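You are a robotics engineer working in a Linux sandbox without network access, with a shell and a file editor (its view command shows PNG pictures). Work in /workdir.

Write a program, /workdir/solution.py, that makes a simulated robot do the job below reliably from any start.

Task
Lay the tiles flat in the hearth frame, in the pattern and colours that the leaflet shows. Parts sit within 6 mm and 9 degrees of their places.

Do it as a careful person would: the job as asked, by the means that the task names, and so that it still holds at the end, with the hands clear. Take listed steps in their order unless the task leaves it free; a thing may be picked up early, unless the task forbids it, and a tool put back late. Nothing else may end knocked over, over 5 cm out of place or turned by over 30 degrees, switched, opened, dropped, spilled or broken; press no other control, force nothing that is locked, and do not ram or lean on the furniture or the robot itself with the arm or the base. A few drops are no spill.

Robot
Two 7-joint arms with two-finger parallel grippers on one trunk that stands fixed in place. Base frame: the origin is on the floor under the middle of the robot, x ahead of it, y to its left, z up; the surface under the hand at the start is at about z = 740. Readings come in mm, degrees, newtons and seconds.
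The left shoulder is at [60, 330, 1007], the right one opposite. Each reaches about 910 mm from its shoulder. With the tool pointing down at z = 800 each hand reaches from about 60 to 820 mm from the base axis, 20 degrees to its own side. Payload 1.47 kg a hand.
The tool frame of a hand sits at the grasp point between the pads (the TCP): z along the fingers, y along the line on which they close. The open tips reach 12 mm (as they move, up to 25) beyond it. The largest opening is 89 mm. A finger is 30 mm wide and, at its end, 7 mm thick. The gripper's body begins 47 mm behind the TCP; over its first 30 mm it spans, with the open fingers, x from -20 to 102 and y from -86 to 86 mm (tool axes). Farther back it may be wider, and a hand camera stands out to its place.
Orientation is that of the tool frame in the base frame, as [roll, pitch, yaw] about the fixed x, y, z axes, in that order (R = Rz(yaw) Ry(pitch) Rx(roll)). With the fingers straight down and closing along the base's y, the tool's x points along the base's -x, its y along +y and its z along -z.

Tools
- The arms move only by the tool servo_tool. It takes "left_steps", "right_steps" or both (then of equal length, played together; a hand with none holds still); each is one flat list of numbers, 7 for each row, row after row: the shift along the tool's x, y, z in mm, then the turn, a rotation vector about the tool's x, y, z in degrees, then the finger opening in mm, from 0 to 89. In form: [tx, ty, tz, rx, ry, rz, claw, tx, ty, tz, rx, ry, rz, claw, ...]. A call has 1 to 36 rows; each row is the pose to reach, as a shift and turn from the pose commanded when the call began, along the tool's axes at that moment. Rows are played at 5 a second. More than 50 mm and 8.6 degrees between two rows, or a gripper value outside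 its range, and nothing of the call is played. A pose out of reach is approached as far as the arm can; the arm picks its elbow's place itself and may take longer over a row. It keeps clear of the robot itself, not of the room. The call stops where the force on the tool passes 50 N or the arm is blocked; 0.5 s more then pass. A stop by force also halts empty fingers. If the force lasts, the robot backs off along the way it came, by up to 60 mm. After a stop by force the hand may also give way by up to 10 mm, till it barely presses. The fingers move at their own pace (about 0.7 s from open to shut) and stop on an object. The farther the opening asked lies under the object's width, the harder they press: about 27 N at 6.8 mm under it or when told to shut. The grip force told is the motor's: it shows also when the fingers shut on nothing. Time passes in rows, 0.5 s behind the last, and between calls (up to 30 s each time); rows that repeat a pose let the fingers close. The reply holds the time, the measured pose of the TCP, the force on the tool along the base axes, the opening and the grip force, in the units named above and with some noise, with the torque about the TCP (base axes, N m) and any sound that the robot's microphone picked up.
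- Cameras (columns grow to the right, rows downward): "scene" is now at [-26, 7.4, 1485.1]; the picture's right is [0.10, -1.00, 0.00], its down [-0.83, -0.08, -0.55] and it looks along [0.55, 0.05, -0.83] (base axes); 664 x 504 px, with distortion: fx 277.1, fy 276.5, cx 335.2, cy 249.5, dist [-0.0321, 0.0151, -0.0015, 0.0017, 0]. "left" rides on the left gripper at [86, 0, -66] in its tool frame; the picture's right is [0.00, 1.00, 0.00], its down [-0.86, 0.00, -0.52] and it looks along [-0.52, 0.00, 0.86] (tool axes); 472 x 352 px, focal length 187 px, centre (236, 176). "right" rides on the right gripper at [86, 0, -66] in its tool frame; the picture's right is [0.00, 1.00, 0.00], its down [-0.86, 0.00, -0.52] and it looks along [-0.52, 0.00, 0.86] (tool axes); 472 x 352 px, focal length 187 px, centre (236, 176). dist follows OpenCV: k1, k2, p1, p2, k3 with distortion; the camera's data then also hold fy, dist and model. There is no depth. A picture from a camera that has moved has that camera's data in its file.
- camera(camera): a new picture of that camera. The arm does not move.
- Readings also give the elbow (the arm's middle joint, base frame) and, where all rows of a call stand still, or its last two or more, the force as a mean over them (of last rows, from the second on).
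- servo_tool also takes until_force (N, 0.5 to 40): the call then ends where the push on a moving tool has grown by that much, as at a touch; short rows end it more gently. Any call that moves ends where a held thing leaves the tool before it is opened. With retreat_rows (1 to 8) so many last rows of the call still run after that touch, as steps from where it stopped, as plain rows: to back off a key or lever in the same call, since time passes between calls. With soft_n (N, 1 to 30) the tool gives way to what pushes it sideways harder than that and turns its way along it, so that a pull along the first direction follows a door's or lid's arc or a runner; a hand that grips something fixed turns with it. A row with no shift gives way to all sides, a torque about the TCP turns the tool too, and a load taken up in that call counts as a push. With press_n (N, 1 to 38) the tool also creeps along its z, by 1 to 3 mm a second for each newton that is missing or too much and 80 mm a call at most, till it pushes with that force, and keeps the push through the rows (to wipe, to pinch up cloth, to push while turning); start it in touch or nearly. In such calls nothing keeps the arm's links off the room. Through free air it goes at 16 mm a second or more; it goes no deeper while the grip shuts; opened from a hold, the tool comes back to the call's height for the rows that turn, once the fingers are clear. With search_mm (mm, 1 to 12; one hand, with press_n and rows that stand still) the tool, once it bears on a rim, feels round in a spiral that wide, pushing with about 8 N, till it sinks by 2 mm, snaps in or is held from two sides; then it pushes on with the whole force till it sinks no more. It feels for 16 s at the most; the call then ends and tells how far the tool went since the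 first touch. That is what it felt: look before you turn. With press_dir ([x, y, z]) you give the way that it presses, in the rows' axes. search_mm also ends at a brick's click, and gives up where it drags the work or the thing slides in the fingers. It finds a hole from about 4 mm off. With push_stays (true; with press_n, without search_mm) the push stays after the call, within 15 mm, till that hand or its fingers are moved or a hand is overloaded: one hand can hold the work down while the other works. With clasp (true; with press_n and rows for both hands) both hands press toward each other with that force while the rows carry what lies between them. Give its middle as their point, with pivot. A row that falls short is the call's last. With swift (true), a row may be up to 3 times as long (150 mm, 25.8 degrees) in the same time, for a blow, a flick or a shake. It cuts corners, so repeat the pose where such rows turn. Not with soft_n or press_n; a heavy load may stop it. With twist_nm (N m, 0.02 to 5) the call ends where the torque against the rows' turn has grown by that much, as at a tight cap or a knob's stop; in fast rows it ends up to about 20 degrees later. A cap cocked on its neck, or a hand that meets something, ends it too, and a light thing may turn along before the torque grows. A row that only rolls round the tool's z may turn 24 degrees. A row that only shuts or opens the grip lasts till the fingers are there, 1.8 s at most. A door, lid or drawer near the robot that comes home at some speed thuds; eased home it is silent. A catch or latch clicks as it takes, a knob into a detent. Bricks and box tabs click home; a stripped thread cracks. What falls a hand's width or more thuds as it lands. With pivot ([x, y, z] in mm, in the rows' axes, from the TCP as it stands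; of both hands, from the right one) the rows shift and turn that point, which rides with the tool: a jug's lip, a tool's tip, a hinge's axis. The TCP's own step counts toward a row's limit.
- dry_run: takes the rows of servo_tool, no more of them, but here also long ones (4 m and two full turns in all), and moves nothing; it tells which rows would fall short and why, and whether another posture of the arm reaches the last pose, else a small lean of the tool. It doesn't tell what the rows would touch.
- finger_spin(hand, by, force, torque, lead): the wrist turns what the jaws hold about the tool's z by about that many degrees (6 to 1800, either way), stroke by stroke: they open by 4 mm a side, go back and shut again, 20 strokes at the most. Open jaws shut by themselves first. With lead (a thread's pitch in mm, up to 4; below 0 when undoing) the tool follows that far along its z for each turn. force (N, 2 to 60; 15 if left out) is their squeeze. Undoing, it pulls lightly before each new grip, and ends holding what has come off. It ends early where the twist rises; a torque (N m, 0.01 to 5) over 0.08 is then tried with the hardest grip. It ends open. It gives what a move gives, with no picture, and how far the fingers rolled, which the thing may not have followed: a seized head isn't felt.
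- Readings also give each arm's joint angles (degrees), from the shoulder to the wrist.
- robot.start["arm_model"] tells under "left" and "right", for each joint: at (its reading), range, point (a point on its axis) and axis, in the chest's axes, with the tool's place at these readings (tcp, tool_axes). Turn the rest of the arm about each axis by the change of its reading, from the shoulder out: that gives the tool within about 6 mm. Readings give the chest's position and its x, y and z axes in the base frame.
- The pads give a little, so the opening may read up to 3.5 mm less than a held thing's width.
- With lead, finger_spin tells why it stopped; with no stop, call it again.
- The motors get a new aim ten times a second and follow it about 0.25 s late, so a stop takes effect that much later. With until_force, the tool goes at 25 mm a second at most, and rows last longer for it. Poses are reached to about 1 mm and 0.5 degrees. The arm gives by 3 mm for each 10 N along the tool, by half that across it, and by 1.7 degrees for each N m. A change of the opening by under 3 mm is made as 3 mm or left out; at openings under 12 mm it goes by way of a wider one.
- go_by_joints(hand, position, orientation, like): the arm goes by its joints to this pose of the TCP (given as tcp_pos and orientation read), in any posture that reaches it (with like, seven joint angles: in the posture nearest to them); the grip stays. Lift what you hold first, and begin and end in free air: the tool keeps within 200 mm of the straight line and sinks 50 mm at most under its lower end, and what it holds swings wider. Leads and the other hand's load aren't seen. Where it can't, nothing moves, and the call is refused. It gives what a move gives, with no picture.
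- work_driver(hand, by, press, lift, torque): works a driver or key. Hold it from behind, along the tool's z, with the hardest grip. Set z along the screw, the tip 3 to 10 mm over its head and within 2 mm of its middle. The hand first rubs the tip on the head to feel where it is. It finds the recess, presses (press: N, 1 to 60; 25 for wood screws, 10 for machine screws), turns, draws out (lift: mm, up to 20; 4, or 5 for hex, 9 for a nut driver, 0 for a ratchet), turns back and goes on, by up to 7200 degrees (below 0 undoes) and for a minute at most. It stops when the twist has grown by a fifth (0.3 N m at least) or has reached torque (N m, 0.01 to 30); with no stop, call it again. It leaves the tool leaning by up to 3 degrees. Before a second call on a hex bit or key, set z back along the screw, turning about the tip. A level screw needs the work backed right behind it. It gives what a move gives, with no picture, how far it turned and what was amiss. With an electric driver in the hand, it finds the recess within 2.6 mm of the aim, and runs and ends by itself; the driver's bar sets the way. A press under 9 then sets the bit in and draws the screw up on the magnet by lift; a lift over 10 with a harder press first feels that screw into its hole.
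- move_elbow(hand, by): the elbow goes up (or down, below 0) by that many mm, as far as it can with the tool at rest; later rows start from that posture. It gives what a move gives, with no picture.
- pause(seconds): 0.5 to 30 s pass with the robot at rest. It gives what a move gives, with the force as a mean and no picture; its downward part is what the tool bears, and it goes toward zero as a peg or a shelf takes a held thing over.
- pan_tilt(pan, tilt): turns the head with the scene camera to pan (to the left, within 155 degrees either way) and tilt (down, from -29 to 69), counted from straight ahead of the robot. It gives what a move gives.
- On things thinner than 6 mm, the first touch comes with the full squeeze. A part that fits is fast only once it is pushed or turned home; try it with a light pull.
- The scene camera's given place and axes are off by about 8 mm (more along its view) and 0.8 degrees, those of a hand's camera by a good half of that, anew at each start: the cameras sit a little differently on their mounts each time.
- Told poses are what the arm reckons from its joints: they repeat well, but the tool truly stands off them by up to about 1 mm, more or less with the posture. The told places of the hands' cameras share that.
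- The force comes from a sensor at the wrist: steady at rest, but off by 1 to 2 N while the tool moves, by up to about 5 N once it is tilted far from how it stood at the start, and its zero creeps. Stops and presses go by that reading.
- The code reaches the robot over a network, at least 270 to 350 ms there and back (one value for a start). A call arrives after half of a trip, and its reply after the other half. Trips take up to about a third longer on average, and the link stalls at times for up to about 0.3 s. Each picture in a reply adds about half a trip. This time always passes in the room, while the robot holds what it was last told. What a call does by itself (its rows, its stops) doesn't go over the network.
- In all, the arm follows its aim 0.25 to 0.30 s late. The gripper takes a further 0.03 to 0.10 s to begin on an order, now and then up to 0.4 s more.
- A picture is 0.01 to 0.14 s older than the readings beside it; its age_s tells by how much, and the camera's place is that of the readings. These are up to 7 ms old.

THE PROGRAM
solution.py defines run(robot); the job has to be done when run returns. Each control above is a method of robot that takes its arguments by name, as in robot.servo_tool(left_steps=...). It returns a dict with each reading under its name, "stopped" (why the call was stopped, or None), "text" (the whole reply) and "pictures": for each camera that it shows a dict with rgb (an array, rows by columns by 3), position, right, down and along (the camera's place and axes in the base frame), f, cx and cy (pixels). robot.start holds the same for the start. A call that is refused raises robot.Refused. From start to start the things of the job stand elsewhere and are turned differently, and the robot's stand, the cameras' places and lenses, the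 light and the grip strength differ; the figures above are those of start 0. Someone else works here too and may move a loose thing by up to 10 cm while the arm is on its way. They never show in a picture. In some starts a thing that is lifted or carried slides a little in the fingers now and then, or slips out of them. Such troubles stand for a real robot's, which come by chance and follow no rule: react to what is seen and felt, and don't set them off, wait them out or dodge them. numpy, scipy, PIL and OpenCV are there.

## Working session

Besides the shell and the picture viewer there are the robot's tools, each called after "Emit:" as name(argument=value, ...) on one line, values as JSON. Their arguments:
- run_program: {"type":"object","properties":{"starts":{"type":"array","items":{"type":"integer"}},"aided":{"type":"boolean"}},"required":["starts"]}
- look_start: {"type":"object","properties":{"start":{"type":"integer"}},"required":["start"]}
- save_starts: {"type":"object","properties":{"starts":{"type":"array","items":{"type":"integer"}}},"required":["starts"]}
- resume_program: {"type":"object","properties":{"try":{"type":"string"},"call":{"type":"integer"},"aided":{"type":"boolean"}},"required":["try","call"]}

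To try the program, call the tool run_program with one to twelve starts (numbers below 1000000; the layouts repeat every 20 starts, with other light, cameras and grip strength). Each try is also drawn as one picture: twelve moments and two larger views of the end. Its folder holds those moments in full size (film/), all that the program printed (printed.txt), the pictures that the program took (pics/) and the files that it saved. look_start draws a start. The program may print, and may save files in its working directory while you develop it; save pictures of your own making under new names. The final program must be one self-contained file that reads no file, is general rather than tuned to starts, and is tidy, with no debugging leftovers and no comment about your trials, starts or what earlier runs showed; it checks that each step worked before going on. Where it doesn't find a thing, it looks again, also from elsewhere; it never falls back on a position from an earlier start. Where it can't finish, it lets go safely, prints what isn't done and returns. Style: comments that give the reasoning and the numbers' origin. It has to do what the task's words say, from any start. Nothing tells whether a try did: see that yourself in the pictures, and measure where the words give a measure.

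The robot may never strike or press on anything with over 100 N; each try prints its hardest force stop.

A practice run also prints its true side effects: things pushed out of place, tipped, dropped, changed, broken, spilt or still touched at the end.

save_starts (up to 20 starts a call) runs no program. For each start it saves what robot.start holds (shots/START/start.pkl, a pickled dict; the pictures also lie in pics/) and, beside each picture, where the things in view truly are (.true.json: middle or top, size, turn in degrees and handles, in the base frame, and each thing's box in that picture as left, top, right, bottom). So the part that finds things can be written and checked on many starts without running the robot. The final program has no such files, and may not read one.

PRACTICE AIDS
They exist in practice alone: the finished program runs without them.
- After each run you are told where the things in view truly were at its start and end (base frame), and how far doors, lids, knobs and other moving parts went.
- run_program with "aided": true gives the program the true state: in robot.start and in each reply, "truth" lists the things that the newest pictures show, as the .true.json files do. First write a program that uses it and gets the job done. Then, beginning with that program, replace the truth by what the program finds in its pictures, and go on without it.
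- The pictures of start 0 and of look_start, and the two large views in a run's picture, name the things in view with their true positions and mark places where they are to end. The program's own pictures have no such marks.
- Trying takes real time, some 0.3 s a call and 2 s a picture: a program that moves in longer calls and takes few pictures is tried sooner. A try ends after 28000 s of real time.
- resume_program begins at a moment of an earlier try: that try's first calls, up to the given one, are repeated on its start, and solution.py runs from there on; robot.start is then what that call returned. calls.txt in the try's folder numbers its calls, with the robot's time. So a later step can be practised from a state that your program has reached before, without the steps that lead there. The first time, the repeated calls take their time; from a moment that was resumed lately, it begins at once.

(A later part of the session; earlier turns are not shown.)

```bash
cd /workdir && ls && cat mk.sh && wc -l parts/*.py && cat parts/1_geometry.py
```

```text
__pycache__
aided1.py
ev1.py
ev2.py
final.py
mk.sh
mont.py
parts
pics
runs
shots
solution.py
start0
t1.py
t2.py
t3.py
t4.py
t5.py
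t6.py
t7.py
truth.py
v
#!/bin/sh
cd /workdir; cat parts/[1-4]_*.py > final.py
if [ "$1" = final ]; then cp final.py solution.py; else cat final.py parts/9_dev.py $1 > solution.py; fi
python3 -m py_compile solution.py && wc -l final.py; python3 -m pyflakes final.py 2>/dev/null
  219 parts/1_geometry.py
  357 parts/2_vision.py
  154 parts/3_arm.py
  629 parts/4_job.py
   81 parts/9_dev.py
 1440 total
"""Lays the hearth mosaic in the leaflet's order: squares, oblongs, triangles, centre.

The head camera finds the frame and reads the centre's colour off the leaflet. Each hand then
feels the frame's floor and calibrates its camera on the rim. From there on one loop runs: look,
choose the next thing to do, do it, check it. Whatever goes amiss ends in a fresh survey.

Lengths are in mm, angles in degrees, forces in N; places are in the base frame.
"""
from collections import namedtuple
from contextlib import suppress
from functools import cached_property, lru_cache
from itertools import product

import cv2
import numpy as np
from scipy import ndimage
from scipy.optimize import least_squares
from scipy.spatial.transform import Rotation

# Measures of the kit. Heights follow from the table at 740: a 12 mm board, the frame's 13 mm
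# slab on it, and 6 mm rails on that. Each hand zeroes its own height on the frame's floor.
TABLE, BOARD, FLOOR, RIM = 740, 752, 765, 771
INNER, OUTER = 83, 98    # half widths of the frame, inside and outside its rails
THICK = 13               # of every tile

# The joints (2 mm) have no room for a finger (7 mm), so a tile is held by its top only. With
# this much the finger tips stay over the rim while the tile stands on the floor.
GRIP_DEPTH = 5.5
UP = np.array([0., 0., 1.])
RANDOM = np.random.default_rng(0)


class Mishap(Exception):
    """A step did not work out; the scene has to be surveyed anew."""


# ---------------------------------------------------------------------------------- geometry

def wrap(angle, period=360):
    return (angle + period / 2) % period - period / 2


def heading(angle):
    """The level unit vector at this angle from x."""
    return np.array([np.cos(np.radians(angle)), np.sin(np.radians(angle)), 0])


def bearing(vector):
    return float(np.degrees(np.arctan2(vector[1], vector[0])))


def apart(a, b):
    """Distance as seen from above."""
    return np.linalg.norm(np.asarray(a)[..., :2] - np.asarray(b)[..., :2], axis=-1)


def at_height(p, z):
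    return np.array([p[0], p[1], z], float)


def turn(vector):
    return Rotation.from_rotvec(vector, degrees=True).as_matrix()


def tilt_of(axis):
    """The level rotation vector that takes the vertical to this axis."""
    hinge = np.cross(UP, axis)
    return hinge / max(np.linalg.norm(hinge), 1e-9) * np.degrees(np.arccos(np.clip(axis[2], -1, 1)))


def lattice(xs, ys, z=0):
    x, y = np.meshgrid(xs, ys, indexing='ij')
    return np.stack([x, y, np.full(x.shape, z)], -1).astype(float)


def ramp(x, zero, one):
    return np.clip((x - zero) / (one - zero), 0, 1)


class Shape:
    """A tile's prism. Its origin is midway between the two sides that the fingers take (±y)."""

    def __init__(self, name, outline, period):
        self.name, self.period = name, period    # it looks the same after a turn by period
        self.outline = np.array(outline, float)
        self.edges = np.roll(self.outline, -1, 0) - self.outline
        self.normals = self.edges[:, ::-1] * [1, -1] / np.linalg.norm(self.edges, axis=1)[:, None]
        self.corners = np.array([[*c, z] for z in (THICK / 2, -THICK / 2) for c in self.outline])
        self.width = np.ptp(self.outline[:, 1])
        self.radius = np.linalg.norm(self.outline, axis=1).max()

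    def outside(self, points):
        """How far points lie outside the outline; below 0 inside."""
        return (points[..., :2] @ self.normals.T - (self.normals * self.outline).sum(1)).max(-1)

    @lru_cache(None)
    def surface(self, spacing):
        """Points spread over all faces, each with its outward normal times its share of area."""
        def cells(length):
            count = max(2, round(length / spacing))
            return (np.arange(count) + .5) / count, length / count

        low, size = self.outline.min(0), np.ptp(self.outline, axis=0)
        (xs, dx), (ys, dy), (zs, dz) = cells(size[0]), cells(size[1]), cells(THICK)
        face = lattice(low[0] + xs * size[0], low[1] + ys * size[1]).reshape(-1, 3)
        share = ramp(self.outside(face), dy / 2, -dy / 2)
        face, area = face[share > 0], share[share > 0, None] * dx * dy
        points = [face + UP * THICK / 2, face - UP * THICK / 2]
        areas = [area * UP, -area * UP]
        for start, edge, normal in zip(self.outline, self.edges, self.normals):
            steps, ds = cells(np.linalg.norm(edge))
            points.append([[*start + s * edge, (z - .5) * THICK] for s in steps for z in zs])
            areas.append([[*normal * ds * dz, 0]] * len(points[-1]))
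        return np.vstack(points), np.vstack(areas)


def rectangle(length, width):
    return np.array([(1, -1), (1, 1), (-1, 1), (-1, -1)]) * [length / 2, width / 2]


SHAPES = {
    'black': Shape('square', rectangle(39, 39), 90),
    'red': Shape('oblong', rectangle(80, 39), 180),
    'cream': Shape('triangle', [(26.6, -13.3), (0, 13.3), (-26.6, -13.3)], 360),
    'blue': Shape('blue centre', rectangle(56, 56), 90),
    'green': Shape('green centre', rectangle(56, 56), 90),
}
COUNT = {'black': 4, 'red': 4, 'cream': 4, 'blue': 1, 'green': 1}

# A place of the pattern in the frame's axes: where the leaflet has it, and where it is aimed at.
Slot = namedtuple('Slot', 'colour place aim yaw')


def pattern(centre_colour):
    """The leaflet's pattern in the order of its steps, with joints of 2 mm.

    All but the centre are aimed 1 mm nearer to the rails that they face. That is far inside the
    6 mm allowed, and leaves each later tile at least 3 mm of play to either side.
    """
    def slot(colour, angle, distance, outward, yaw):
        way = heading(angle)
        return Slot(colour, tuple(way * distance), tuple(way * (distance + outward)), yaw)

    corners, sides, root = range(45, 360, 90), range(0, 360, 90), np.sqrt(2)
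    return ([slot('black', a, 61.5 * root, root, 0) for a in corners]
            + [slot('red', a, 61.5, 1, a - 90) for a in sides]
            + [slot('cream', a, 43.3, root, a - 90) for a in corners]
            + [slot(centre_colour, 0, 0, 0, 45)])


class Body:
    """Something rigid at the place p, with the axes R."""

    def __init__(self, p, R):
        self.p, self.R = np.array(p, float), R

    @property
    def yaw(self):
        return bearing(self.R[:, 0])

    def to_base(self, points):
        return np.asarray(points) @ self.R.T + self.p

    def to_local(self, points):
        return (np.asarray(points) - self.p) @ self.R


class Tile(Body):
    def __init__(self, colour, p, R, flat=False):
        super().__init__(p, R)
        self.colour, self.shape = colour, SHAPES[colour]
        self.flat = flat        # it lies level, on the board or on the frame's floor
        self.checked = False    # it was seen from close by since anything last happened to it

    @property
    def corners(self):
        return self.to_base(self.shape.corners)

    @property
    def top(self):
        return self.corners[:, 2].max()

    @property
    def tilt(self):
        return tilt_of(self.R[:, 2] if self.R[2, 2] > 0 else -self.R[:, 2])

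    @property
    def on_edge(self):
        return np.linalg.norm(self.tilt) > 55

    def skin(self):
        return np.vstack([self.to_base(self.shape.surface(2)[0]), self.corners])


class Frame(Body):
    """The hearth frame; its origin is the middle of its floor."""

    def __init__(self, p, yaw):
        super().__init__(at_height(p, FLOOR), turn(yaw * UP))

    def ring(self, points):
        """Distance from the middle, as the half width of the square through the points."""
        return abs(self.to_local(points)[..., :2]).max(-1)

    def rails(self):
        rail = lattice([INNER, OUTER], [-OUTER, OUTER], RIM - FLOOR).reshape(-1, 3)
        return [self.to_base(rail @ turn(a * UP).T) for a in range(0, 360, 90)]

    def walls(self):
        """Points along the inside of the rails."""
        wall = lattice([INNER], np.linspace(-INNER, INNER, 84)).reshape(-1, 3)
        return np.vstack([self.to_base(wall @ turn(a * UP).T) for a in range(0, 360, 90)])

    def error(self, tile, place, yaw):
        """How far a tile is from a place given in the frame's axes, in mm and in degrees."""
        return (float(apart(tile.p, self.to_base(place))),
                abs(wrap(tile.yaw - self.yaw - yaw, tile.shape.period)))
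```

```bash
cd /workdir && cat parts/2_vision.py
```

```text
# ------------------------------------------------------------------------------------ vision

def tip(gap):
    """How far the finger tips stand beyond the TCP: they swing on 55 mm links, from 12 mm
    when wide open to 25 mm at the most."""
    return np.sqrt(55 ** 2 - (gap / 2 - 9) ** 2) - 29.8


class View:
    """A picture with the place of its camera."""

    def __init__(self, picture, white=(1, 1, 1), mount=np.zeros(6), offset=0, gap=None):
        self.picture, self.offset, self.gap = picture, offset, gap
        self.rgb = cv2.GaussianBlur(picture['rgb'].astype('f4') / np.float32(white), (0, 0), .9)
        self.f = picture['f']
        self.middle = np.array([picture['cx'], picture['cy']]) - .5    # pixel centres are whole
        self.remount(mount)

    def remount(self, mount):
        """Corrects the told camera by a shift and a turn in its own axes."""
        told = np.array([self.picture[name] for name in ('right', 'down', 'along')])
        self.eye = self.picture['position'] - self.offset + mount[:3] @ told
        self.axes = turn(mount[3:]).T @ told

    def pixels(self, in_camera):
        return in_camera[..., :2] / np.maximum(in_camera[..., 2:], 1) * self.f + self.middle

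    def project(self, points):
        return self.pixels((points - self.eye) @ self.axes.T)

    @staticmethod
    def read(image, pixels):
        """The image between its pixels; 0 outside of it."""
        flat = np.float32(pixels).reshape(-1, pixels.shape[-2], 2)
        values = cv2.remap(image, flat, None, cv2.INTER_LINEAR)
        return values.reshape(pixels.shape[:-1] + image.shape[2:])

    @staticmethod
    def fill(image, pixels, value):
        hull = cv2.convexHull(np.int32(np.clip(pixels, -4000, 4000) * 16))
        return cv2.fillConvexPoly(image, hull, value, shift=4)

    def silhouette(self, points):
        return self.fill(np.zeros(self.rgb.shape[:2], 'u1'), self.project(points), 1)

    @cached_property
    def usable(self):
        """1 where the picture tells something: off the gripper, and within 62 degrees of
        straight down, beyond which gloss bleaches the colours."""
        rows, columns = np.indices(self.rgb.shape[:2])
        rays = np.dstack([(columns - self.middle[0]) / self.f, (rows - self.middle[1]) / self.f,
                          np.ones(rows.shape)])
        usable = np.float32(-rays @ self.axes[:, 2] > .47 * np.linalg.norm(rays, axis=2))
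        if self.gap is not None:
            usable[300:] = 0    # the gripper's body
            end, inner = tip(self.gap) + 2, self.gap / 2 - 2
            finger = [(inner, end), (inner + 13, end), (inner, end - 45), (inner + 21, end - 45)]
            link = [(inner - 6, end - 42), (inner + 21, end - 36), (10, -47), (inner + 48, -47)]
            # The hand camera's place and axes in the tool frame, as given.
            axes = np.array([[0, 1, 0], [-.856, 0, -.517], [-.517, 0, .856]])
            for part, side in product((finger, link), (1, -1)):
                box = np.array([(x, side * y, z) for x in (-19, 19) for y, z in part])
                self.fill(usable, self.pixels((box - [86, 0, -66]) @ axes.T), 0)
        return usable

    @cached_property
    def colours(self):
        """For each material, how much each pixel looks like it, from 0 to 1.

        With the frame's floor as grey, (red - green, green - blue) over the brightness is about
        (0, -.05) on black, (.09, .18) cream, (.26, .27) the board, (.32, .22) the rails,
        (.72, .11) red, (-.29, -.5) blue and (-.43, .3) green. The ramps lie between those.
        Black differs from the floor in brightness only, which is taken relative to the board's.
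        """
        level = self.rgb.mean(2) + 4
        a = (self.rgb[..., 0] - self.rgb[..., 1]) / level
        b = (self.rgb[..., 1] - self.rgb[..., 2]) / level
        wood = ramp(a, .1, .22) * ramp(a - b, .4, .2) * ramp(a + b, .8, .7)
        bright = np.log(level / np.median(level[wood * self.usable > .8].tolist() or level))
        grey = ramp(a + b, .36, .12) * ramp(a + b, -.5, -.3) * ramp(abs(a - b), .35, .2)
        cream = ramp(a, .23, .13) * ramp(b, .04, .13) * ramp(b - a, -.03, .06) * ramp(a, -.1, 0)
        cream *= ramp(bright, -.6, -.25)
        return {'black': grey * ramp(bright, -.05, -.45), 'dusky': grey * ramp(bright, .35, -.05),
                'red': ramp(a - b, .12, .48) * (a > .1), 'blue': ramp(-a - b, .15, .55),
                'green': ramp(b - a, .2, .55), 'cream': cream, 'grey': grey, 'wood': wood}

    def likeness(self, colour, frame):
        """Off the frame there is no floor to mistake, so a black tile may shine brighter."""
        if colour != 'black':
            return self.colours[colour]
        rim = np.vstack(frame.rails())
        on_frame = self.silhouette(np.vstack([rim, rim - UP * (RIM - BOARD)]))
        return np.where(on_frame, self.colours['black'], self.colours['dusky'])

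    def heights(self, frame, tiles):
        """For each pixel, the height of the known thing that hides all that is lower."""
        heights = np.zeros(self.rgb.shape[:2], 'f4')
        for rail in frame.rails():
            self.fill(heights, self.project(rail), RIM)
        for tile in sorted(tiles, key=lambda t: t.top):
            face = tile.corners[np.argsort(-tile.corners[:, 2])[:len(tile.shape.outline)]]
            self.fill(heights, self.project(face), face[:, 2].min())
        return heights

    def cover(self, evidence, surface, p, R):
        """For each of many poses, the evidence summed over a surface's picture, in steradians."""
        points, areas = (np.float32(part) for part in surface)
        eye = np.float32(np.einsum('kji,kj->ki', R, self.eye - p))    # in the body's axes
        facing = eye @ areas.T - (points * areas).sum(1)
        shown = (facing > 0).any(0)
        if not shown.any():
            return np.zeros(len(p))
        rays = points[shown] - eye[:, None]
        values = self.read(evidence, self.pixels(rays @ np.float32(self.axes @ R).swapaxes(1, 2)))
        visible = R[:, 2] @ points[shown].T + p[:, 2:] > values[..., 1] - 1.5
        angles = np.maximum(facing[:, shown], 0) / np.einsum('kmi,kmi->km', rays, rays) ** 1.5
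        return (angles * visible * values[..., 0]).sum(1)


def climb(score, p, R, shift, swing, rounds, axes=np.eye(3)):
    """Evolves poses toward the best score, by ever smaller random shifts and turns along the
    given axes. Returns the best place, its axes and its score."""
    p, R = np.reshape(p, (-1, 3)), np.reshape(R, (-1, 3, 3))
    scores = score(p, R)
    for size in .78 ** np.arange(rounds):
        best = np.argsort(-scores)[:10]
        parents = np.resize(best, 90)
        steps = RANDOM.normal(0, size, (2, len(parents), 3))
        new_p = p[parents] + (steps[0] * shift) @ axes.T
        new_R = turn((steps[1] * swing) @ axes.T) @ R[parents]
        p, R = np.vstack([p[best], new_p]), np.vstack([R[best], new_R])
        scores = np.r_[scores[best], score(new_p, new_R)]
    best = scores.argmax()
    return p[best], R[best], scores[best]


class Match:
    """Judges poses of one tile by how well its picture covers its colour in some views."""

    def __init__(self, colour, views, frame, others):
        self.colour, self.shape, self.views = colour, SHAPES[colour], views
        self.evidence, self.counted = [], []
        for view in views:
            counted = view.usable.copy()
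            for twin in (t for t in others if t.colour == colour):    # explained already
                counted[cv2.dilate(view.silhouette(twin.corners), None) > 0] = 0
            votes = cv2.GaussianBlur(2 * view.likeness(colour, frame) - 1, (0, 0), .8) * counted
            self.evidence.append(np.dstack([votes, view.heights(frame, others)]))
            self.counted.append(counted)

    def scorer(self, near):
        """A score for poses around a place: about 1 for a tile that is plain in all views."""
        ranges = np.array([np.linalg.norm(view.eye - near) for view in self.views])
        surface = self.shape.surface(2.2 if ranges.min() < 200 else 4)
        whole = abs(surface[1][:, 2]).sum() / 2 * (ranges ** -2.).sum()
        return lambda p, R: sum(view.cover(evidence, surface, p, R)
                                for view, evidence in zip(self.views, self.evidence)) / whole

    def overlap(self, tile):
        """Intersection over union of the tile's picture and its colour within 6 mm of it, in
        each view that shows enough of it."""
        overlaps = []
        for view, evidence, counted in zip(self.views, self.evidence, self.counted):
            inside = view.silhouette(tile.corners)
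            margin = max(3, round(6 * view.f / np.linalg.norm(view.eye - tile.p)))
            around = cv2.dilate(inside, None, iterations=margin)
            coloured = (evidence[..., 0] > 0) * around
            shown = inside * counted * ((evidence[..., 1] < tile.top - 1.5) | (coloured > 0))
            whole = cv2.contourArea(cv2.convexHull(np.float32(view.project(tile.corners))))
            if shown.sum() > .25 * whole:
                overlaps.append((shown * coloured).sum() / np.maximum(shown, coloured).sum())
        return overlaps or [0]

    def heat(self, grid):
        """How much a patch of the colour stands out at each place of a 4 mm grid."""
        layers = []
        for z in (BOARD + 7, FLOOR + 7, FLOOR + 20):
            places = grid + UP * z
            votes = sum(v.read(e, v.project(places))[..., 0] for v, e in zip(self.views, self.evidence))
            seen = sum(v.read(v.usable, v.project(places)) for v in self.views)
            layers.append(np.clip(votes / np.maximum(seen, 1), 0, 1))
        patch = np.max(layers, 0)
        return ndimage.uniform_filter(patch, 4) - .7 * ndimage.uniform_filter(patch, 30)


def find_empty_frame(view, around, extent):
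    """The frame, as an even grey square with warm wood on all four sides, or None."""
    warmth = np.log((view.rgb[..., 0] + 4) / (view.rgb[..., 2] + 4))
    image = np.dstack([warmth, view.usable])
    floor = lattice(*[np.linspace(-72, 72, 7)] * 2).reshape(-1, 3)
    side = lattice([93, 112], np.linspace(-70, 70, 6)).reshape(-1, 3)
    points = np.vstack([floor] + [side @ turn(a * UP).T for a in range(0, 360, 90)])

    def score(p, R):
        values = view.read(image, view.project(points @ R.swapaxes(1, 2) + p[:, None]))
        inside = values[:, :len(floor), 0]
        sides = values[:, len(floor):, 0].reshape(len(p), 4, -1).mean(2)
        unseen = 1 - values[..., 1].mean(1)
        return sides.min(1) - inside.mean(1) - inside.std(1) - unseen / 2

    steps = np.arange(-extent, extent + 1, 12)
    places = (lattice(steps, steps, FLOOR) + at_height(around, 0)).reshape(-1, 3)
    p, R, best = max((climb(score, places, np.tile(turn(yaw * UP), (len(places), 1, 1)),
                            [6, 6, 0], [0, 0, 4], 8) for yaw in range(-45, 45, 15)),
                     key=lambda found: found[2])
    # Wood is warmer than the floor by about 0.55 in this measure.
    return Frame(p, wrap(bearing(R[:, 0]), 90)) if best > .25 else None


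def floor_colour(view, frame):
    """The colour cast of a camera: what it makes of the empty frame's grey floor."""
    pixels = view.project(frame.to_base(lattice(*[np.linspace(-55, 55, 12)] * 2)))
    colour = np.median(view.read(view.rgb, pixels)[view.read(view.usable, pixels) > .9], 0)
    return colour / colour.mean()


def centre_votes(view):
    """Counts blue and green pixels with red on all four sides: only the leaflet shows that."""
    red = np.uint8(view.colours['red'] > .5)
    ringed = np.ones(red.shape, bool)
    for size, anchor in (((5, 30), (0, 2)), ((5, 30), (29, 2)), ((30, 5), (2, 0)), ((30, 5), (2, 29))):
        ringed &= cv2.dilate(red, np.ones(size, 'u1'), anchor=anchor) > 0
    return np.array([(view.colours[colour][ringed] > .6).sum() for colour in ('blue', 'green')])


def rim_edges(view, clear, points, along, outward, reach):
    """Looks for the rim's inner edge across each of the points, within reach (mm).

    Returns which were found, the pixels where, and the edge's normals in the picture.
    """
    pixels = view.project(points)
    tangent = view.project(points + along) - pixels
    tangent /= np.linalg.norm(tangent, axis=1)[:, None] + 1e-9
    normal = tangent[:, ::-1] * [1, -1]
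    scale = ((view.project(points + outward) - pixels) * normal).sum(1)
    normal *= np.sign(scale)[:, None]
    span = 2 + reach * view.f / (view.eye[2] - RIM)
    across = np.arange(-span, span, .25)
    strip = (pixels[:, None, None] + normal[:, None, None] * across[:, None, None]
             + tangent[:, None, None] * np.arange(-3, 4)[:, None])
    profile = view.read(view.rgb, strip).mean(2)
    step = (profile[:, 4:] - profile[:, :-4]) / (profile.mean(1, keepdims=True) + 1)
    strength = step[..., 0] - step[..., 2]    # from the grey floor to the warm rail
    if reach < 3:    # where the rail shows its dark inner wall, the edge is that wall's top
        wall_shown = ((view.eye - points) * outward).sum(1) < 0
        strength[wall_shown] = step[wall_shown].mean(2)
    peak = strength.argmax(1)
    edge = pixels + normal * across[2 + peak, None]
    found = (peak > 0) & (peak < strength.shape[1] - 1) & (strength.max(1) > .03)
    return found & (view.read(clear, edge) > .99), edge, normal


def fit_rim(views, frame, tiles=(), calibrate=False):
    """Fits the frame to the rim's inner edge where no tile is near it; to calibrate, the mount
    of the camera too. Returns the frame, the mount and each view's misses in pixels."""
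    along = np.repeat([heading(a + 90) for a in range(0, 360, 90)], 16, 0)
    outward = np.cross(along, UP)
    rim = outward * INNER + along * np.tile(np.linspace(-72, 72, 16), 4)[:, None] + UP * (RIM - FLOOR)
    clear = []
    for view in views:
        taken = sum((view.silhouette(tile.corners) for tile in tiles), np.uint8(1 - view.usable))
        clear.append(np.float32(cv2.dilate(taken, None, iterations=7, borderValue=1) == 0))

    def arrange(x):
        for view in views if calibrate else []:
            view.remount(x[3:])
        return Frame(x, x[2])

    def misses(x):
        points = arrange(x).to_base(rim)
        return [((view.project(points) - edge) * normal).sum(1)[found]
                for view, (found, edge, normal) in zip(views, edges)]

    # Weak priors: the mount is told to about 5 mm and 0.5 degrees, and a known frame stays
    # as it is in any direction that the views say nothing about.
    x = start = np.r_[frame.p[:2], frame.yaw, np.zeros(6 * calibrate)]
    leeway = [100, 100, 100, 20, 20, 20, 2, 2, 2] if calibrate else [2, 2, 1]
    for reach in (14, 7, 3.5, 2, 1.5) if calibrate else (4, 2, 1.5):
        frame = arrange(x)
        edges = [rim_edges(view, mask, frame.to_base(rim), along @ frame.R.T, outward @ frame.R.T, reach)
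                 for view, mask in zip(views, clear)]
        x = least_squares(lambda x: np.concatenate([*misses(x), (x - start) / leeway]), x,
                          loss='soft_l1', f_scale=.4).x
    return arrange(x), x[3:], misses(x)


def fit_hearth(views, frame, laid, spread, hiding=()):
    """Fits the frame and the tiles on its floor to the views as one rigid thing, within spread
    (mm) of where it was. Returns the frame and how well it fits there, from -1 to 1."""
    steps = np.arange(-OUTER + 1.5, OUTER, 3)
    points = lattice(steps, steps).reshape(-1, 3)
    for tile in laid:    # near a tile the floor and the rail are hidden, shaded or tinted
        points = points[tile.shape.outside(tile.to_local(frame.to_base(points))) > 20]
    ring = abs(points).max(1)
    floor, rails = points[(ring < INNER) & (ring > 50)], points[ring > INNER] + UP * (RIM - FLOOR)
    parts = [('grey', floor, np.tile(9 * UP, (len(floor), 1))),
             ('wood', rails, np.tile(9 * UP, (len(rails), 1)))]
    for tile in laid:
        skin, areas = tile.shape.surface(3)
        parts.append((tile.colour, frame.to_local(tile.to_base(skin)), areas @ tile.R.T @ frame.R))

    samples = []    # per view and colour: the votes, and the points that are in plain view
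    for view in views:
        heights, counted = view.heights(frame, laid), view.usable.copy()
        for tile in hiding:
            counted[cv2.dilate(view.silhouette(tile.corners), None, iterations=3) > 0] = 0
        for colour, points, areas in (part for part in parts if len(part[1])):
            places = frame.to_base(points)
            rays = view.eye - places
            angles = (rays * (areas @ frame.R.T)).sum(1) / np.linalg.norm(rays, axis=1) ** 3
            shown = (angles > 0) & (places[:, 2] > view.read(heights, view.project(places)) - 1.5)
            if shown.any():
                votes = cv2.GaussianBlur(2 * view.likeness(colour, frame) - 1, (0, 0), 1.2)
                samples.append((view, np.dstack([votes * counted, counted]), points[shown], angles[shown]))

    def score(p, R):
        votes, seen = sum(np.einsum('kmi,m->ik', view.read(image, view.project(
            points @ R.swapaxes(1, 2) + p[:, None])), angles) for view, image, points, angles in samples)
        return votes / (seen + .02)

    # Among poses that fit alike, the one nearest to the old wins.
    def biased(p, R):
        return score(p, R) - .02 * (apart(p, frame.p) / spread) ** 2

    count = 60 if spread < 20 else 1000
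    seeds = RANDOM.uniform(-1, 1, (2, count, 3)) * np.linspace(0, 1, count)[:, None] ** .3
    p, R, _ = climb(biased, frame.p + seeds[0] * [spread, spread, 0],
                    turn(seeds[1] * UP * spread / 4) @ frame.R,
                    [min(spread / 3, 8)] * 2 + [0], [0, 0, min(spread / 5, 5)], 11 if spread < 20 else 15)
    return Frame(p, bearing(R[:, 0])), score(p[None], R[None])[0]


class Board:
    """Where the board is open from above. Beyond it stand the leaflet and other tall things."""
    CELL = 4

    def __init__(self, views, frame):
        steps = np.arange(-400, 401, self.CELL)
        self.grid = lattice(steps, steps) + at_height(frame.p, 0)
        places = self.grid + UP * BOARD
        wood = sum(v.read(v.colours['wood'] * v.usable, v.project(places)) for v in views)
        seen = sum(v.read(v.usable, v.project(places)) for v in views)
        bare = ndimage.binary_opening(wood > .6 * np.maximum(seen, 1), iterations=2)
        parts, _ = ndimage.label(bare | (frame.ring(places) < OUTER + 15))
        board = np.uint8(parts == parts[len(steps) // 2, len(steps) // 2])
        # Tiles leave gaps in the wood that are narrower than 130 mm; the leaflet is wider.
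        board = cv2.morphologyEx(np.pad(board, 20), cv2.MORPH_CLOSE, np.ones((33, 33), 'u1'))[20:-20, 20:-20]
        distance = ndimage.distance_transform_edt
        self.distance = (distance(1 - board) - distance(board)) * self.CELL

    def beyond(self, points):
        """How far points lie off the board; below 0 on it."""
        cells = (np.asarray(points)[..., :2] - self.grid[0, 0, :2]) / self.CELL
        values = ndimage.map_coordinates(self.distance, cells.reshape(-1, 2).T, order=1, mode='nearest')
        return values.reshape(cells.shape[:-1])
```

```bash
cd /workdir && cat parts/3_arm.py && cat parts/9_dev.py
```

```text
# -------------------------------------------------------------------------------------- arms

LEVEL = np.zeros(3)    # no tilt: the fingers point straight down
TRAVEL = 850           # TCP height between places: the hand's body is then over all around


def tool_axes(yaw, tilt=LEVEL):
    """Fingers down, the camera's side toward yaw; then tilted by a level rotation vector."""
    return turn(tilt) @ turn(yaw * UP) @ np.diag([1., -1., -1.])


class Arm(Body):
    """One arm; p and R are its TCP as last measured, shifted so that both hands agree."""
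    # From the arm model: the wrist joint lies 247 mm behind the TCP and 76 mm nearer to the
    # shoulder, and the two links span 649 mm, of which 25 are left as they near full stretch.
    HAND, WRIST_OFFSET, SPAN = 247, 76, 624
    ROLL_LIMIT = 168    # the last joint turns by 175 degrees either way

    def __init__(self, robot, side):
        self.robot, self.side = robot, side
        self.sign = 1 if side == 'left' else -1
        self.shoulder = np.array([60, 330 * self.sign, 1007.])
        self.offset, self.mount, self.white = np.zeros(3), np.zeros(6), np.ones(3)
        self.opening, self.holding = 89, None
        self.read(robot.start)

    def read(self, reply):
        def value(name):
            return reply[f'{self.side}_{name}']

        self.p = np.array(value('tcp_pos')) - self.offset
        self.R = Rotation.from_euler('xyz', value('orientation'), degrees=True).as_matrix()
        self.gap, self.tilt = value('finger_gap'), tilt_of(-self.R[:, 2])
        # The yaw is counted on through full turns, by the last joint, so no path runs it out.
        by_joint = self.azimuth(self.p) + self.sign * value('joint angles')[6]
        self.roll = by_joint + wrap(bearing((turn(-self.tilt) @ self.R)[:, 0]) - by_joint)

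    def shift_origin(self, by):
        self.offset = self.offset + by
        self.p = self.p - by

    def azimuth(self, p):
        return bearing(np.asarray(p) - self.shoulder)

    def twist(self, p, yaw):
        """About how far the last joint is turned with the hand at this place and yaw."""
        return wrap(yaw - self.azimuth(p))

    def spare_reach(self, p, tilt=LEVEL):
        wrist = p + turn(tilt) @ UP * self.HAND
        return self.SPAN - np.hypot(apart(wrist, self.shoulder) - self.WRIST_OFFSET,
                                    wrist[2] - self.shoulder[2])

    def in_reach(self, p, tilt=LEVEL):
        """The place, drawn toward the shoulder as far as needed."""
        p = np.array(p, float)
        while self.spare_reach(p, tilt) < 0 and apart(p, self.shoulder) > 300:
            p -= 4 * heading(self.azimuth(p))
        return p

    def lean_for(self, p):
        """The outward lean of the tool that brings a far place in reach, 18 degrees at most."""
        lacking = np.clip(-self.spare_reach(p), 0, 70)
        return heading(self.azimuth(p) - 90) * np.degrees(np.arcsin(lacking / self.HAND)) * 1.1

    def pose(self, p, yaw=None, tilt=None):
        twist = self.twist(p, self.roll if yaw is None else yaw)
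        roll = self.azimuth(p) + np.clip(twist, -self.ROLL_LIMIT, self.ROLL_LIMIT)
        return np.r_[p, roll, self.tilt if tilt is None else tilt]

    def follow(self, poses, gap=None, step=35, hold=1, **guard):
        """Goes straight from pose to pose. Tells whether a guard ended the move at a touch."""
        self.opening = self.opening if gap is None else min(gap, 89)
        way = [np.r_[self.p, self.roll, self.tilt]]
        for goal in poses:
            change = goal - way[-1]
            count = max(np.linalg.norm(change[:3]) / step, np.linalg.norm(change[3:]) / 8, 1)
            way += list(np.linspace(way[-1], goal, int(np.ceil(count)) + 1)[1:])
        way += [way[-1]] * hold    # the arm follows a quarter second late
        for first in range(0, len(way) - 1, 36):
            origin, *rest = [Body(q[:3], tool_axes(q[3], q[4:])) for q in way[first:first + 37]]
            rows = [[*origin.to_local(row.p),
                     *Rotation.from_matrix(origin.R.T @ row.R).as_rotvec(degrees=True),
                     self.opening] for row in rest]
            reply = self.robot.servo_tool(**{f'{self.side}_steps': np.ravel(rows).tolist()}, **guard)
            self.read(reply)
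            stop = reply['stopped'] or ''
            if self.holding and ('left the tool' in stop or self.gap < 8):
                self.holding = None
                raise Mishap('the tile slipped out of the fingers')
            if 'as much as was asked' in stop:
                return True
            if stop:
                raise Mishap(f'the {self.side} arm {stop}')
        if np.linalg.norm(self.p - way[-1][:3]) > 12 and 'press_n' not in guard:
            raise Mishap(f'the {self.side} arm fell short of {way[-1][:3].round()}')
        return False

    def move(self, p, yaw=None, tilt=None, **options):
        return self.follow([self.pose(p, yaw, tilt)], **options)

    def settle(self, p, yaw, tilt=LEVEL, **options):
        """Moves until the measured pose is within 0.7 mm and 0.6 degrees of the goal."""
        goal = self.pose(p, yaw, tilt)
        for _ in range(3):
            self.follow([goal], hold=2, **options)
            if np.linalg.norm(self.p - goal[:3]) < .7 and abs(self.roll - goal[3]) < .6:
                return
        if np.linalg.norm(self.p - goal[:3]) > 2 or abs(self.roll - goal[3]) > 2:
            raise Mishap(f'the {self.side} arm does not get to {goal[:4].round()}')

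    def travel(self, p, yaw, tilt=LEVEL, height=TRAVEL, **options):
        """Up, across and down, so that nothing is swept on the way."""
        height = max(height, self.p[2], p[2])
        way = [self.pose(p, yaw, tilt)]
        if height > p[2] + 3:
            way.insert(0, self.pose(self.in_reach(at_height(p, height), tilt), yaw, tilt))
        if height > self.p[2] + 3:
            way.insert(0, self.pose(self.in_reach(at_height(self.p, height), self.tilt)))
        self.follow(way, **options)

    def feel(self, p, force=3):
        """Goes toward a place at 10 mm a second, till it touches. Tells whether it did."""
        return self.move(p, step=2, until_force=force)

    def set_fingers(self, gap):
        self.move(self.p, gap=gap, hold=2)

    def park(self):
        """Out to its own side, clear of the other arm and of the head camera's view. Going by
        the joints also undoes any odd posture that the elbow has drifted into."""
        self.move(self.in_reach(at_height(self.p, max(self.p[2], 960)), self.tilt))
        place = np.array([330., 430 * self.sign, 1020])
        yaw = self.azimuth(place) - 90 * self.sign
        try:
            self.read(self.robot.go_by_joints(hand=self.side, position=place.tolist(),
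                                              orientation=[180, 0, yaw],
                                              like=[-20, -30, 0, 130, 0, 70, -90]))
        except self.robot.Refused:
            self.travel(place, yaw)

    def snap(self):
        picture = self.robot.camera(camera=self.side)['pictures'][self.side]
        return View(picture, self.white, self.mount, self.offset, self.gap)

    def look(self, eye, yaw, lean=0):
        """A picture from about this place of the camera. Without lean it shows from 12 degrees
        behind straight down to 38 ahead, and on between the fingers; lean turns it back."""
        tilt = -lean * heading(yaw + 90)
        p = self.in_reach(eye - tool_axes(yaw, tilt) @ [86, 0, -66], tilt)
        self.travel(p, yaw, tilt, height=TRAVEL if apart(p, self.p) > 120 else 0, gap=89, hold=2)
        return self.snap()




# ---- development wrapper (not part of the final program)
import pickle as _pk, time as _tm, copy as _cp, traceback as _tb
_REC=[]; _TXT=open('trace.txt','w'); _ST={'n':0,'truth':[],'t':0}
def _say(*a):
    _TXT.write(f"[{_ST['n']} t{_ST['t']:.0f}] "+' '.join(str(x) for x in a)+'\n'); _TXT.flush()
class _Proxy:
    def __init__(s,r): s.r=r; s.start=r.start; s.Refused=r.Refused
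    def __getattr__(s,name):
        f=getattr(s.r,name)
        def call(**kw):
            _ST['n']+=1; r=f(**kw); _ST['t']=r.get('time',_ST['t'])
            if name=='camera':
                for p in r['pictures'].values(): p['n']=_ST['n']; p['truth']=r.get('truth')
                _ST['truth']=r.get('truth') or []
            if r.get('stopped') and 'as much' not in r['stopped']: _say('STOP',r['stopped'][:150])
            return r
        return call
def _v(v): return dict(pic={k:x for k,x in v.picture.items() if k!='rgb'},eye=v.eye,axes=v.axes,gap=v.gap,white=v.white_,offset=v.offset)
def _t(t): return (t.colour,t.p.copy(),t.R.copy(),t.flat)
def _s(t): return f"{t.colour} {t.p.round(1)} yaw {t.yaw:.1f} tilt {np.linalg.norm(t.tilt):.0f} {'flat' if t.flat else 'ODD'}"
_N={'black':'square','red':'oblong','cream':'triangle','blue':'centre','green':'spare'}
def _true(t,views):
    T=[u for v in views[::-1] for u in (v.picture.get('truth') or []) if u['name']==_N[t.colour]+' tile']
    if not T: return ''
    def c(u): return np.array(u['centre'])+[0,0,.5]+(13.3*heading(u['yaw']+45) if t.colour=='cream' else 0)
    u=min(T,key=lambda u:apart(c(u),t.p)); y=u['yaw']-(45 if t.colour=='cream' else 0)
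    return f"| err {(t.p-c(u)).round(1)} {wrap(t.yaw-y,t.shape.period):.1f} truetilt {u['tilt']}"
_i=View.__init__
def _init(s,picture,white=(1,1,1),*a,**k): s.white_=np.array(white); _i(s,picture,white,*a,**k)
View.__init__=_init
def _wrap(cls,name,after=None,before=None):
    f=getattr(cls,name) if cls else globals()[name]
    def g(*a,**k):
        t0=_tm.process_time(); b=before(*a,**k) if before else None
        r=f(*a,**k)
        if after: after(r,b,_tm.process_time()-t0,*a,**k)
        return r
    setattr(cls,name,g) if cls else globals().__setitem__(name,g)
_CL=[]
_wrap(None,'climb',lambda r,b,dt,*a,**k:_CL.append(r))
def _loc(r,b,dt,s,match,near,spread,others):
    fl,fr=_CL[-2:]; fr_=Tile(match.colour,*fr[:2])
    _say('  locate',len(match.views),_s(r[0]),'ov',np.round(r[1],2),f'flat {fl[2]:.2f} free {fr[2]:.2f} (tilt {np.linalg.norm(fr_.tilt):.0f} dz {fr[0][2]-fl[0][2]:.1f})',_true(r[0],match.views),f'{dt:.1f}s')
    _REC.append(dict(kind='locate',n=_ST['n'],colour=match.colour,views=[_v(v) for v in match.views],near=near.copy(),spread=spread,others=[_t(t) for t in others],frame=(s.frame.p,s.frame.yaw),board=s.board,out=_t(r[0])))
_wrap(Job,'locate',_loc)
def _fh(r,b,dt,views,frame,laid,spread,hiding=()):
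    _say('  hearth',len(views),spread,'moved',(r[0].p-frame.p)[:2].round(1),f'{r[0].yaw-frame.yaw:.1f} fit {r[1]:.2f} {dt:.1f}s')
    _REC.append(dict(kind='hearth',n=_ST['n'],views=[_v(v) for v in views],frame=(frame.p,frame.yaw),laid=b[0],spread=spread,hiding=b[1]))
_wrap(None,'fit_hearth',_fh,lambda views,frame,laid,spread,hiding=():([_t(t) for t in laid],[_t(t) for t in hiding]))
_wrap(None,'fit_rim',lambda r,b,dt,views,frame,*a,**k:_say('  rim',r[0].p[:2].round(1),f'{r[0].yaw:.2f}',r[1].round(2),[(int((abs(m)<1).sum()),len(m)) for m in r[2]]))
_wrap(None,'find_empty_frame',lambda r,b,dt,*a:_say('empty frame',r and (r.p.round(1),round(r.yaw,1)),f'{dt:.1f}s',[round(c[2],2) for c in _CL[-6:]]))
_wrap(None,'centre_votes',lambda r,b,dt,*a:_say('votes',r))
_wrap(Job,'calibrate',lambda r,b,dt,s,arm,first:_say('calibrated',arm.side,arm.offset.round(1),arm.white.round(2)))
def _hb(s,view):
    t=s.carried(); _REC.append(dict(kind='hold',n=_ST['n'],views=[_v(view)],tile=_t(t),others=[_t(o) for o in s.others(t)],frame=(s.frame.p,s.frame.yaw),arm=(s.arm.p,s.arm.R))); return t.p.copy()
def _ha(r,b,dt,s,view):
    t=s.arm.holding; p,R,sc=_CL[-1]; seen=Tile(t.colour,p,R)
    _say('  hold',((p-b)@s.arm.R).round(1),f'pitch {np.linalg.norm(seen.tilt):.1f} score {sc:.2f} ov',np.round(Match(t.colour,[view],s.frame,s.others(t)).overlap(seen),2),'gap',s.arm.gap,_true(seen,[view]))
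_wrap(Job,'check_hold',_ha,_hb)
_wrap(Job,'survey',lambda r,b,dt,s:_say('survey done',len(s.tiles),f'{dt:.0f}s'),lambda s:_say('SURVEY'))
_wrap(Job,'handle',None,lambda s,t,slots:_say('HANDLE',_s(t),len(slots)))
_wrap(Job,'review',None,lambda s,t:_say('REVIEW',len(t)))
_wrap(Job,'take',lambda r,b,dt,s,t,g:_say('  taken',r,'gap',s.arm.gap,'off',(s.arm.p-g.p).round(1)),lambda s,t,g:_say('  take',g.arm.side,f'cost {g.cost:.0f}',g.p.round(1),f'yaw {g.yaw:.0f} twist {g.arm.twist(g.p,g.yaw):.0f}',g.tilt.round(0)[:2],f'w {g.width:.1f} open {g.opening:.0f} depth {g.depth:.1f}',g.true))
_wrap(Job,'lay',None,lambda s,t,g,slot,yaw:_say('  lay',np.round(slot.aim[:2],1),f'yaw {yaw:.0f}'))
_wrap(Job,'inspect',lambda r,b,dt,s,t,yaw:[_say('  SEAT',sl.colour,(s.frame.to_local(t.p)-sl.aim)[:2].round(1),np.round(s.frame.error(t,sl.aim,sl.yaw),1)) for sl,u in s.seats().items() if u is t])
_wrap(Job,'set_aside',None,lambda s:_say('  ASIDE'))
_wrap(Job,'drag',None,lambda s,t,goal,swing=0:_say('DRAG',_s(t),(goal-t.p)[:2].round(1),round(swing,1)))
_wrap(Arm,'feel',lambda r,b,dt,s,p,force=3:_say('  feel',r,(s.p-p).round(1)))
_print=print
def print(*a): _say('PRINT',*a); _print(*a)
_run=run
def run(robot):
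    try: _run(_Proxy(robot))
    except Exception: _say(_tb.format_exc()); raise
    finally:
        B={}
        for r in _REC:
            if 'board' in r: r['board']=B.setdefault(id(r['board']),(r['board'].grid[0,0],np.float16(r['board'].distance)))
        _pk.dump(_REC,open('rec.pkl','wb')); _say('cpu',round(_tm.process_time()))
```

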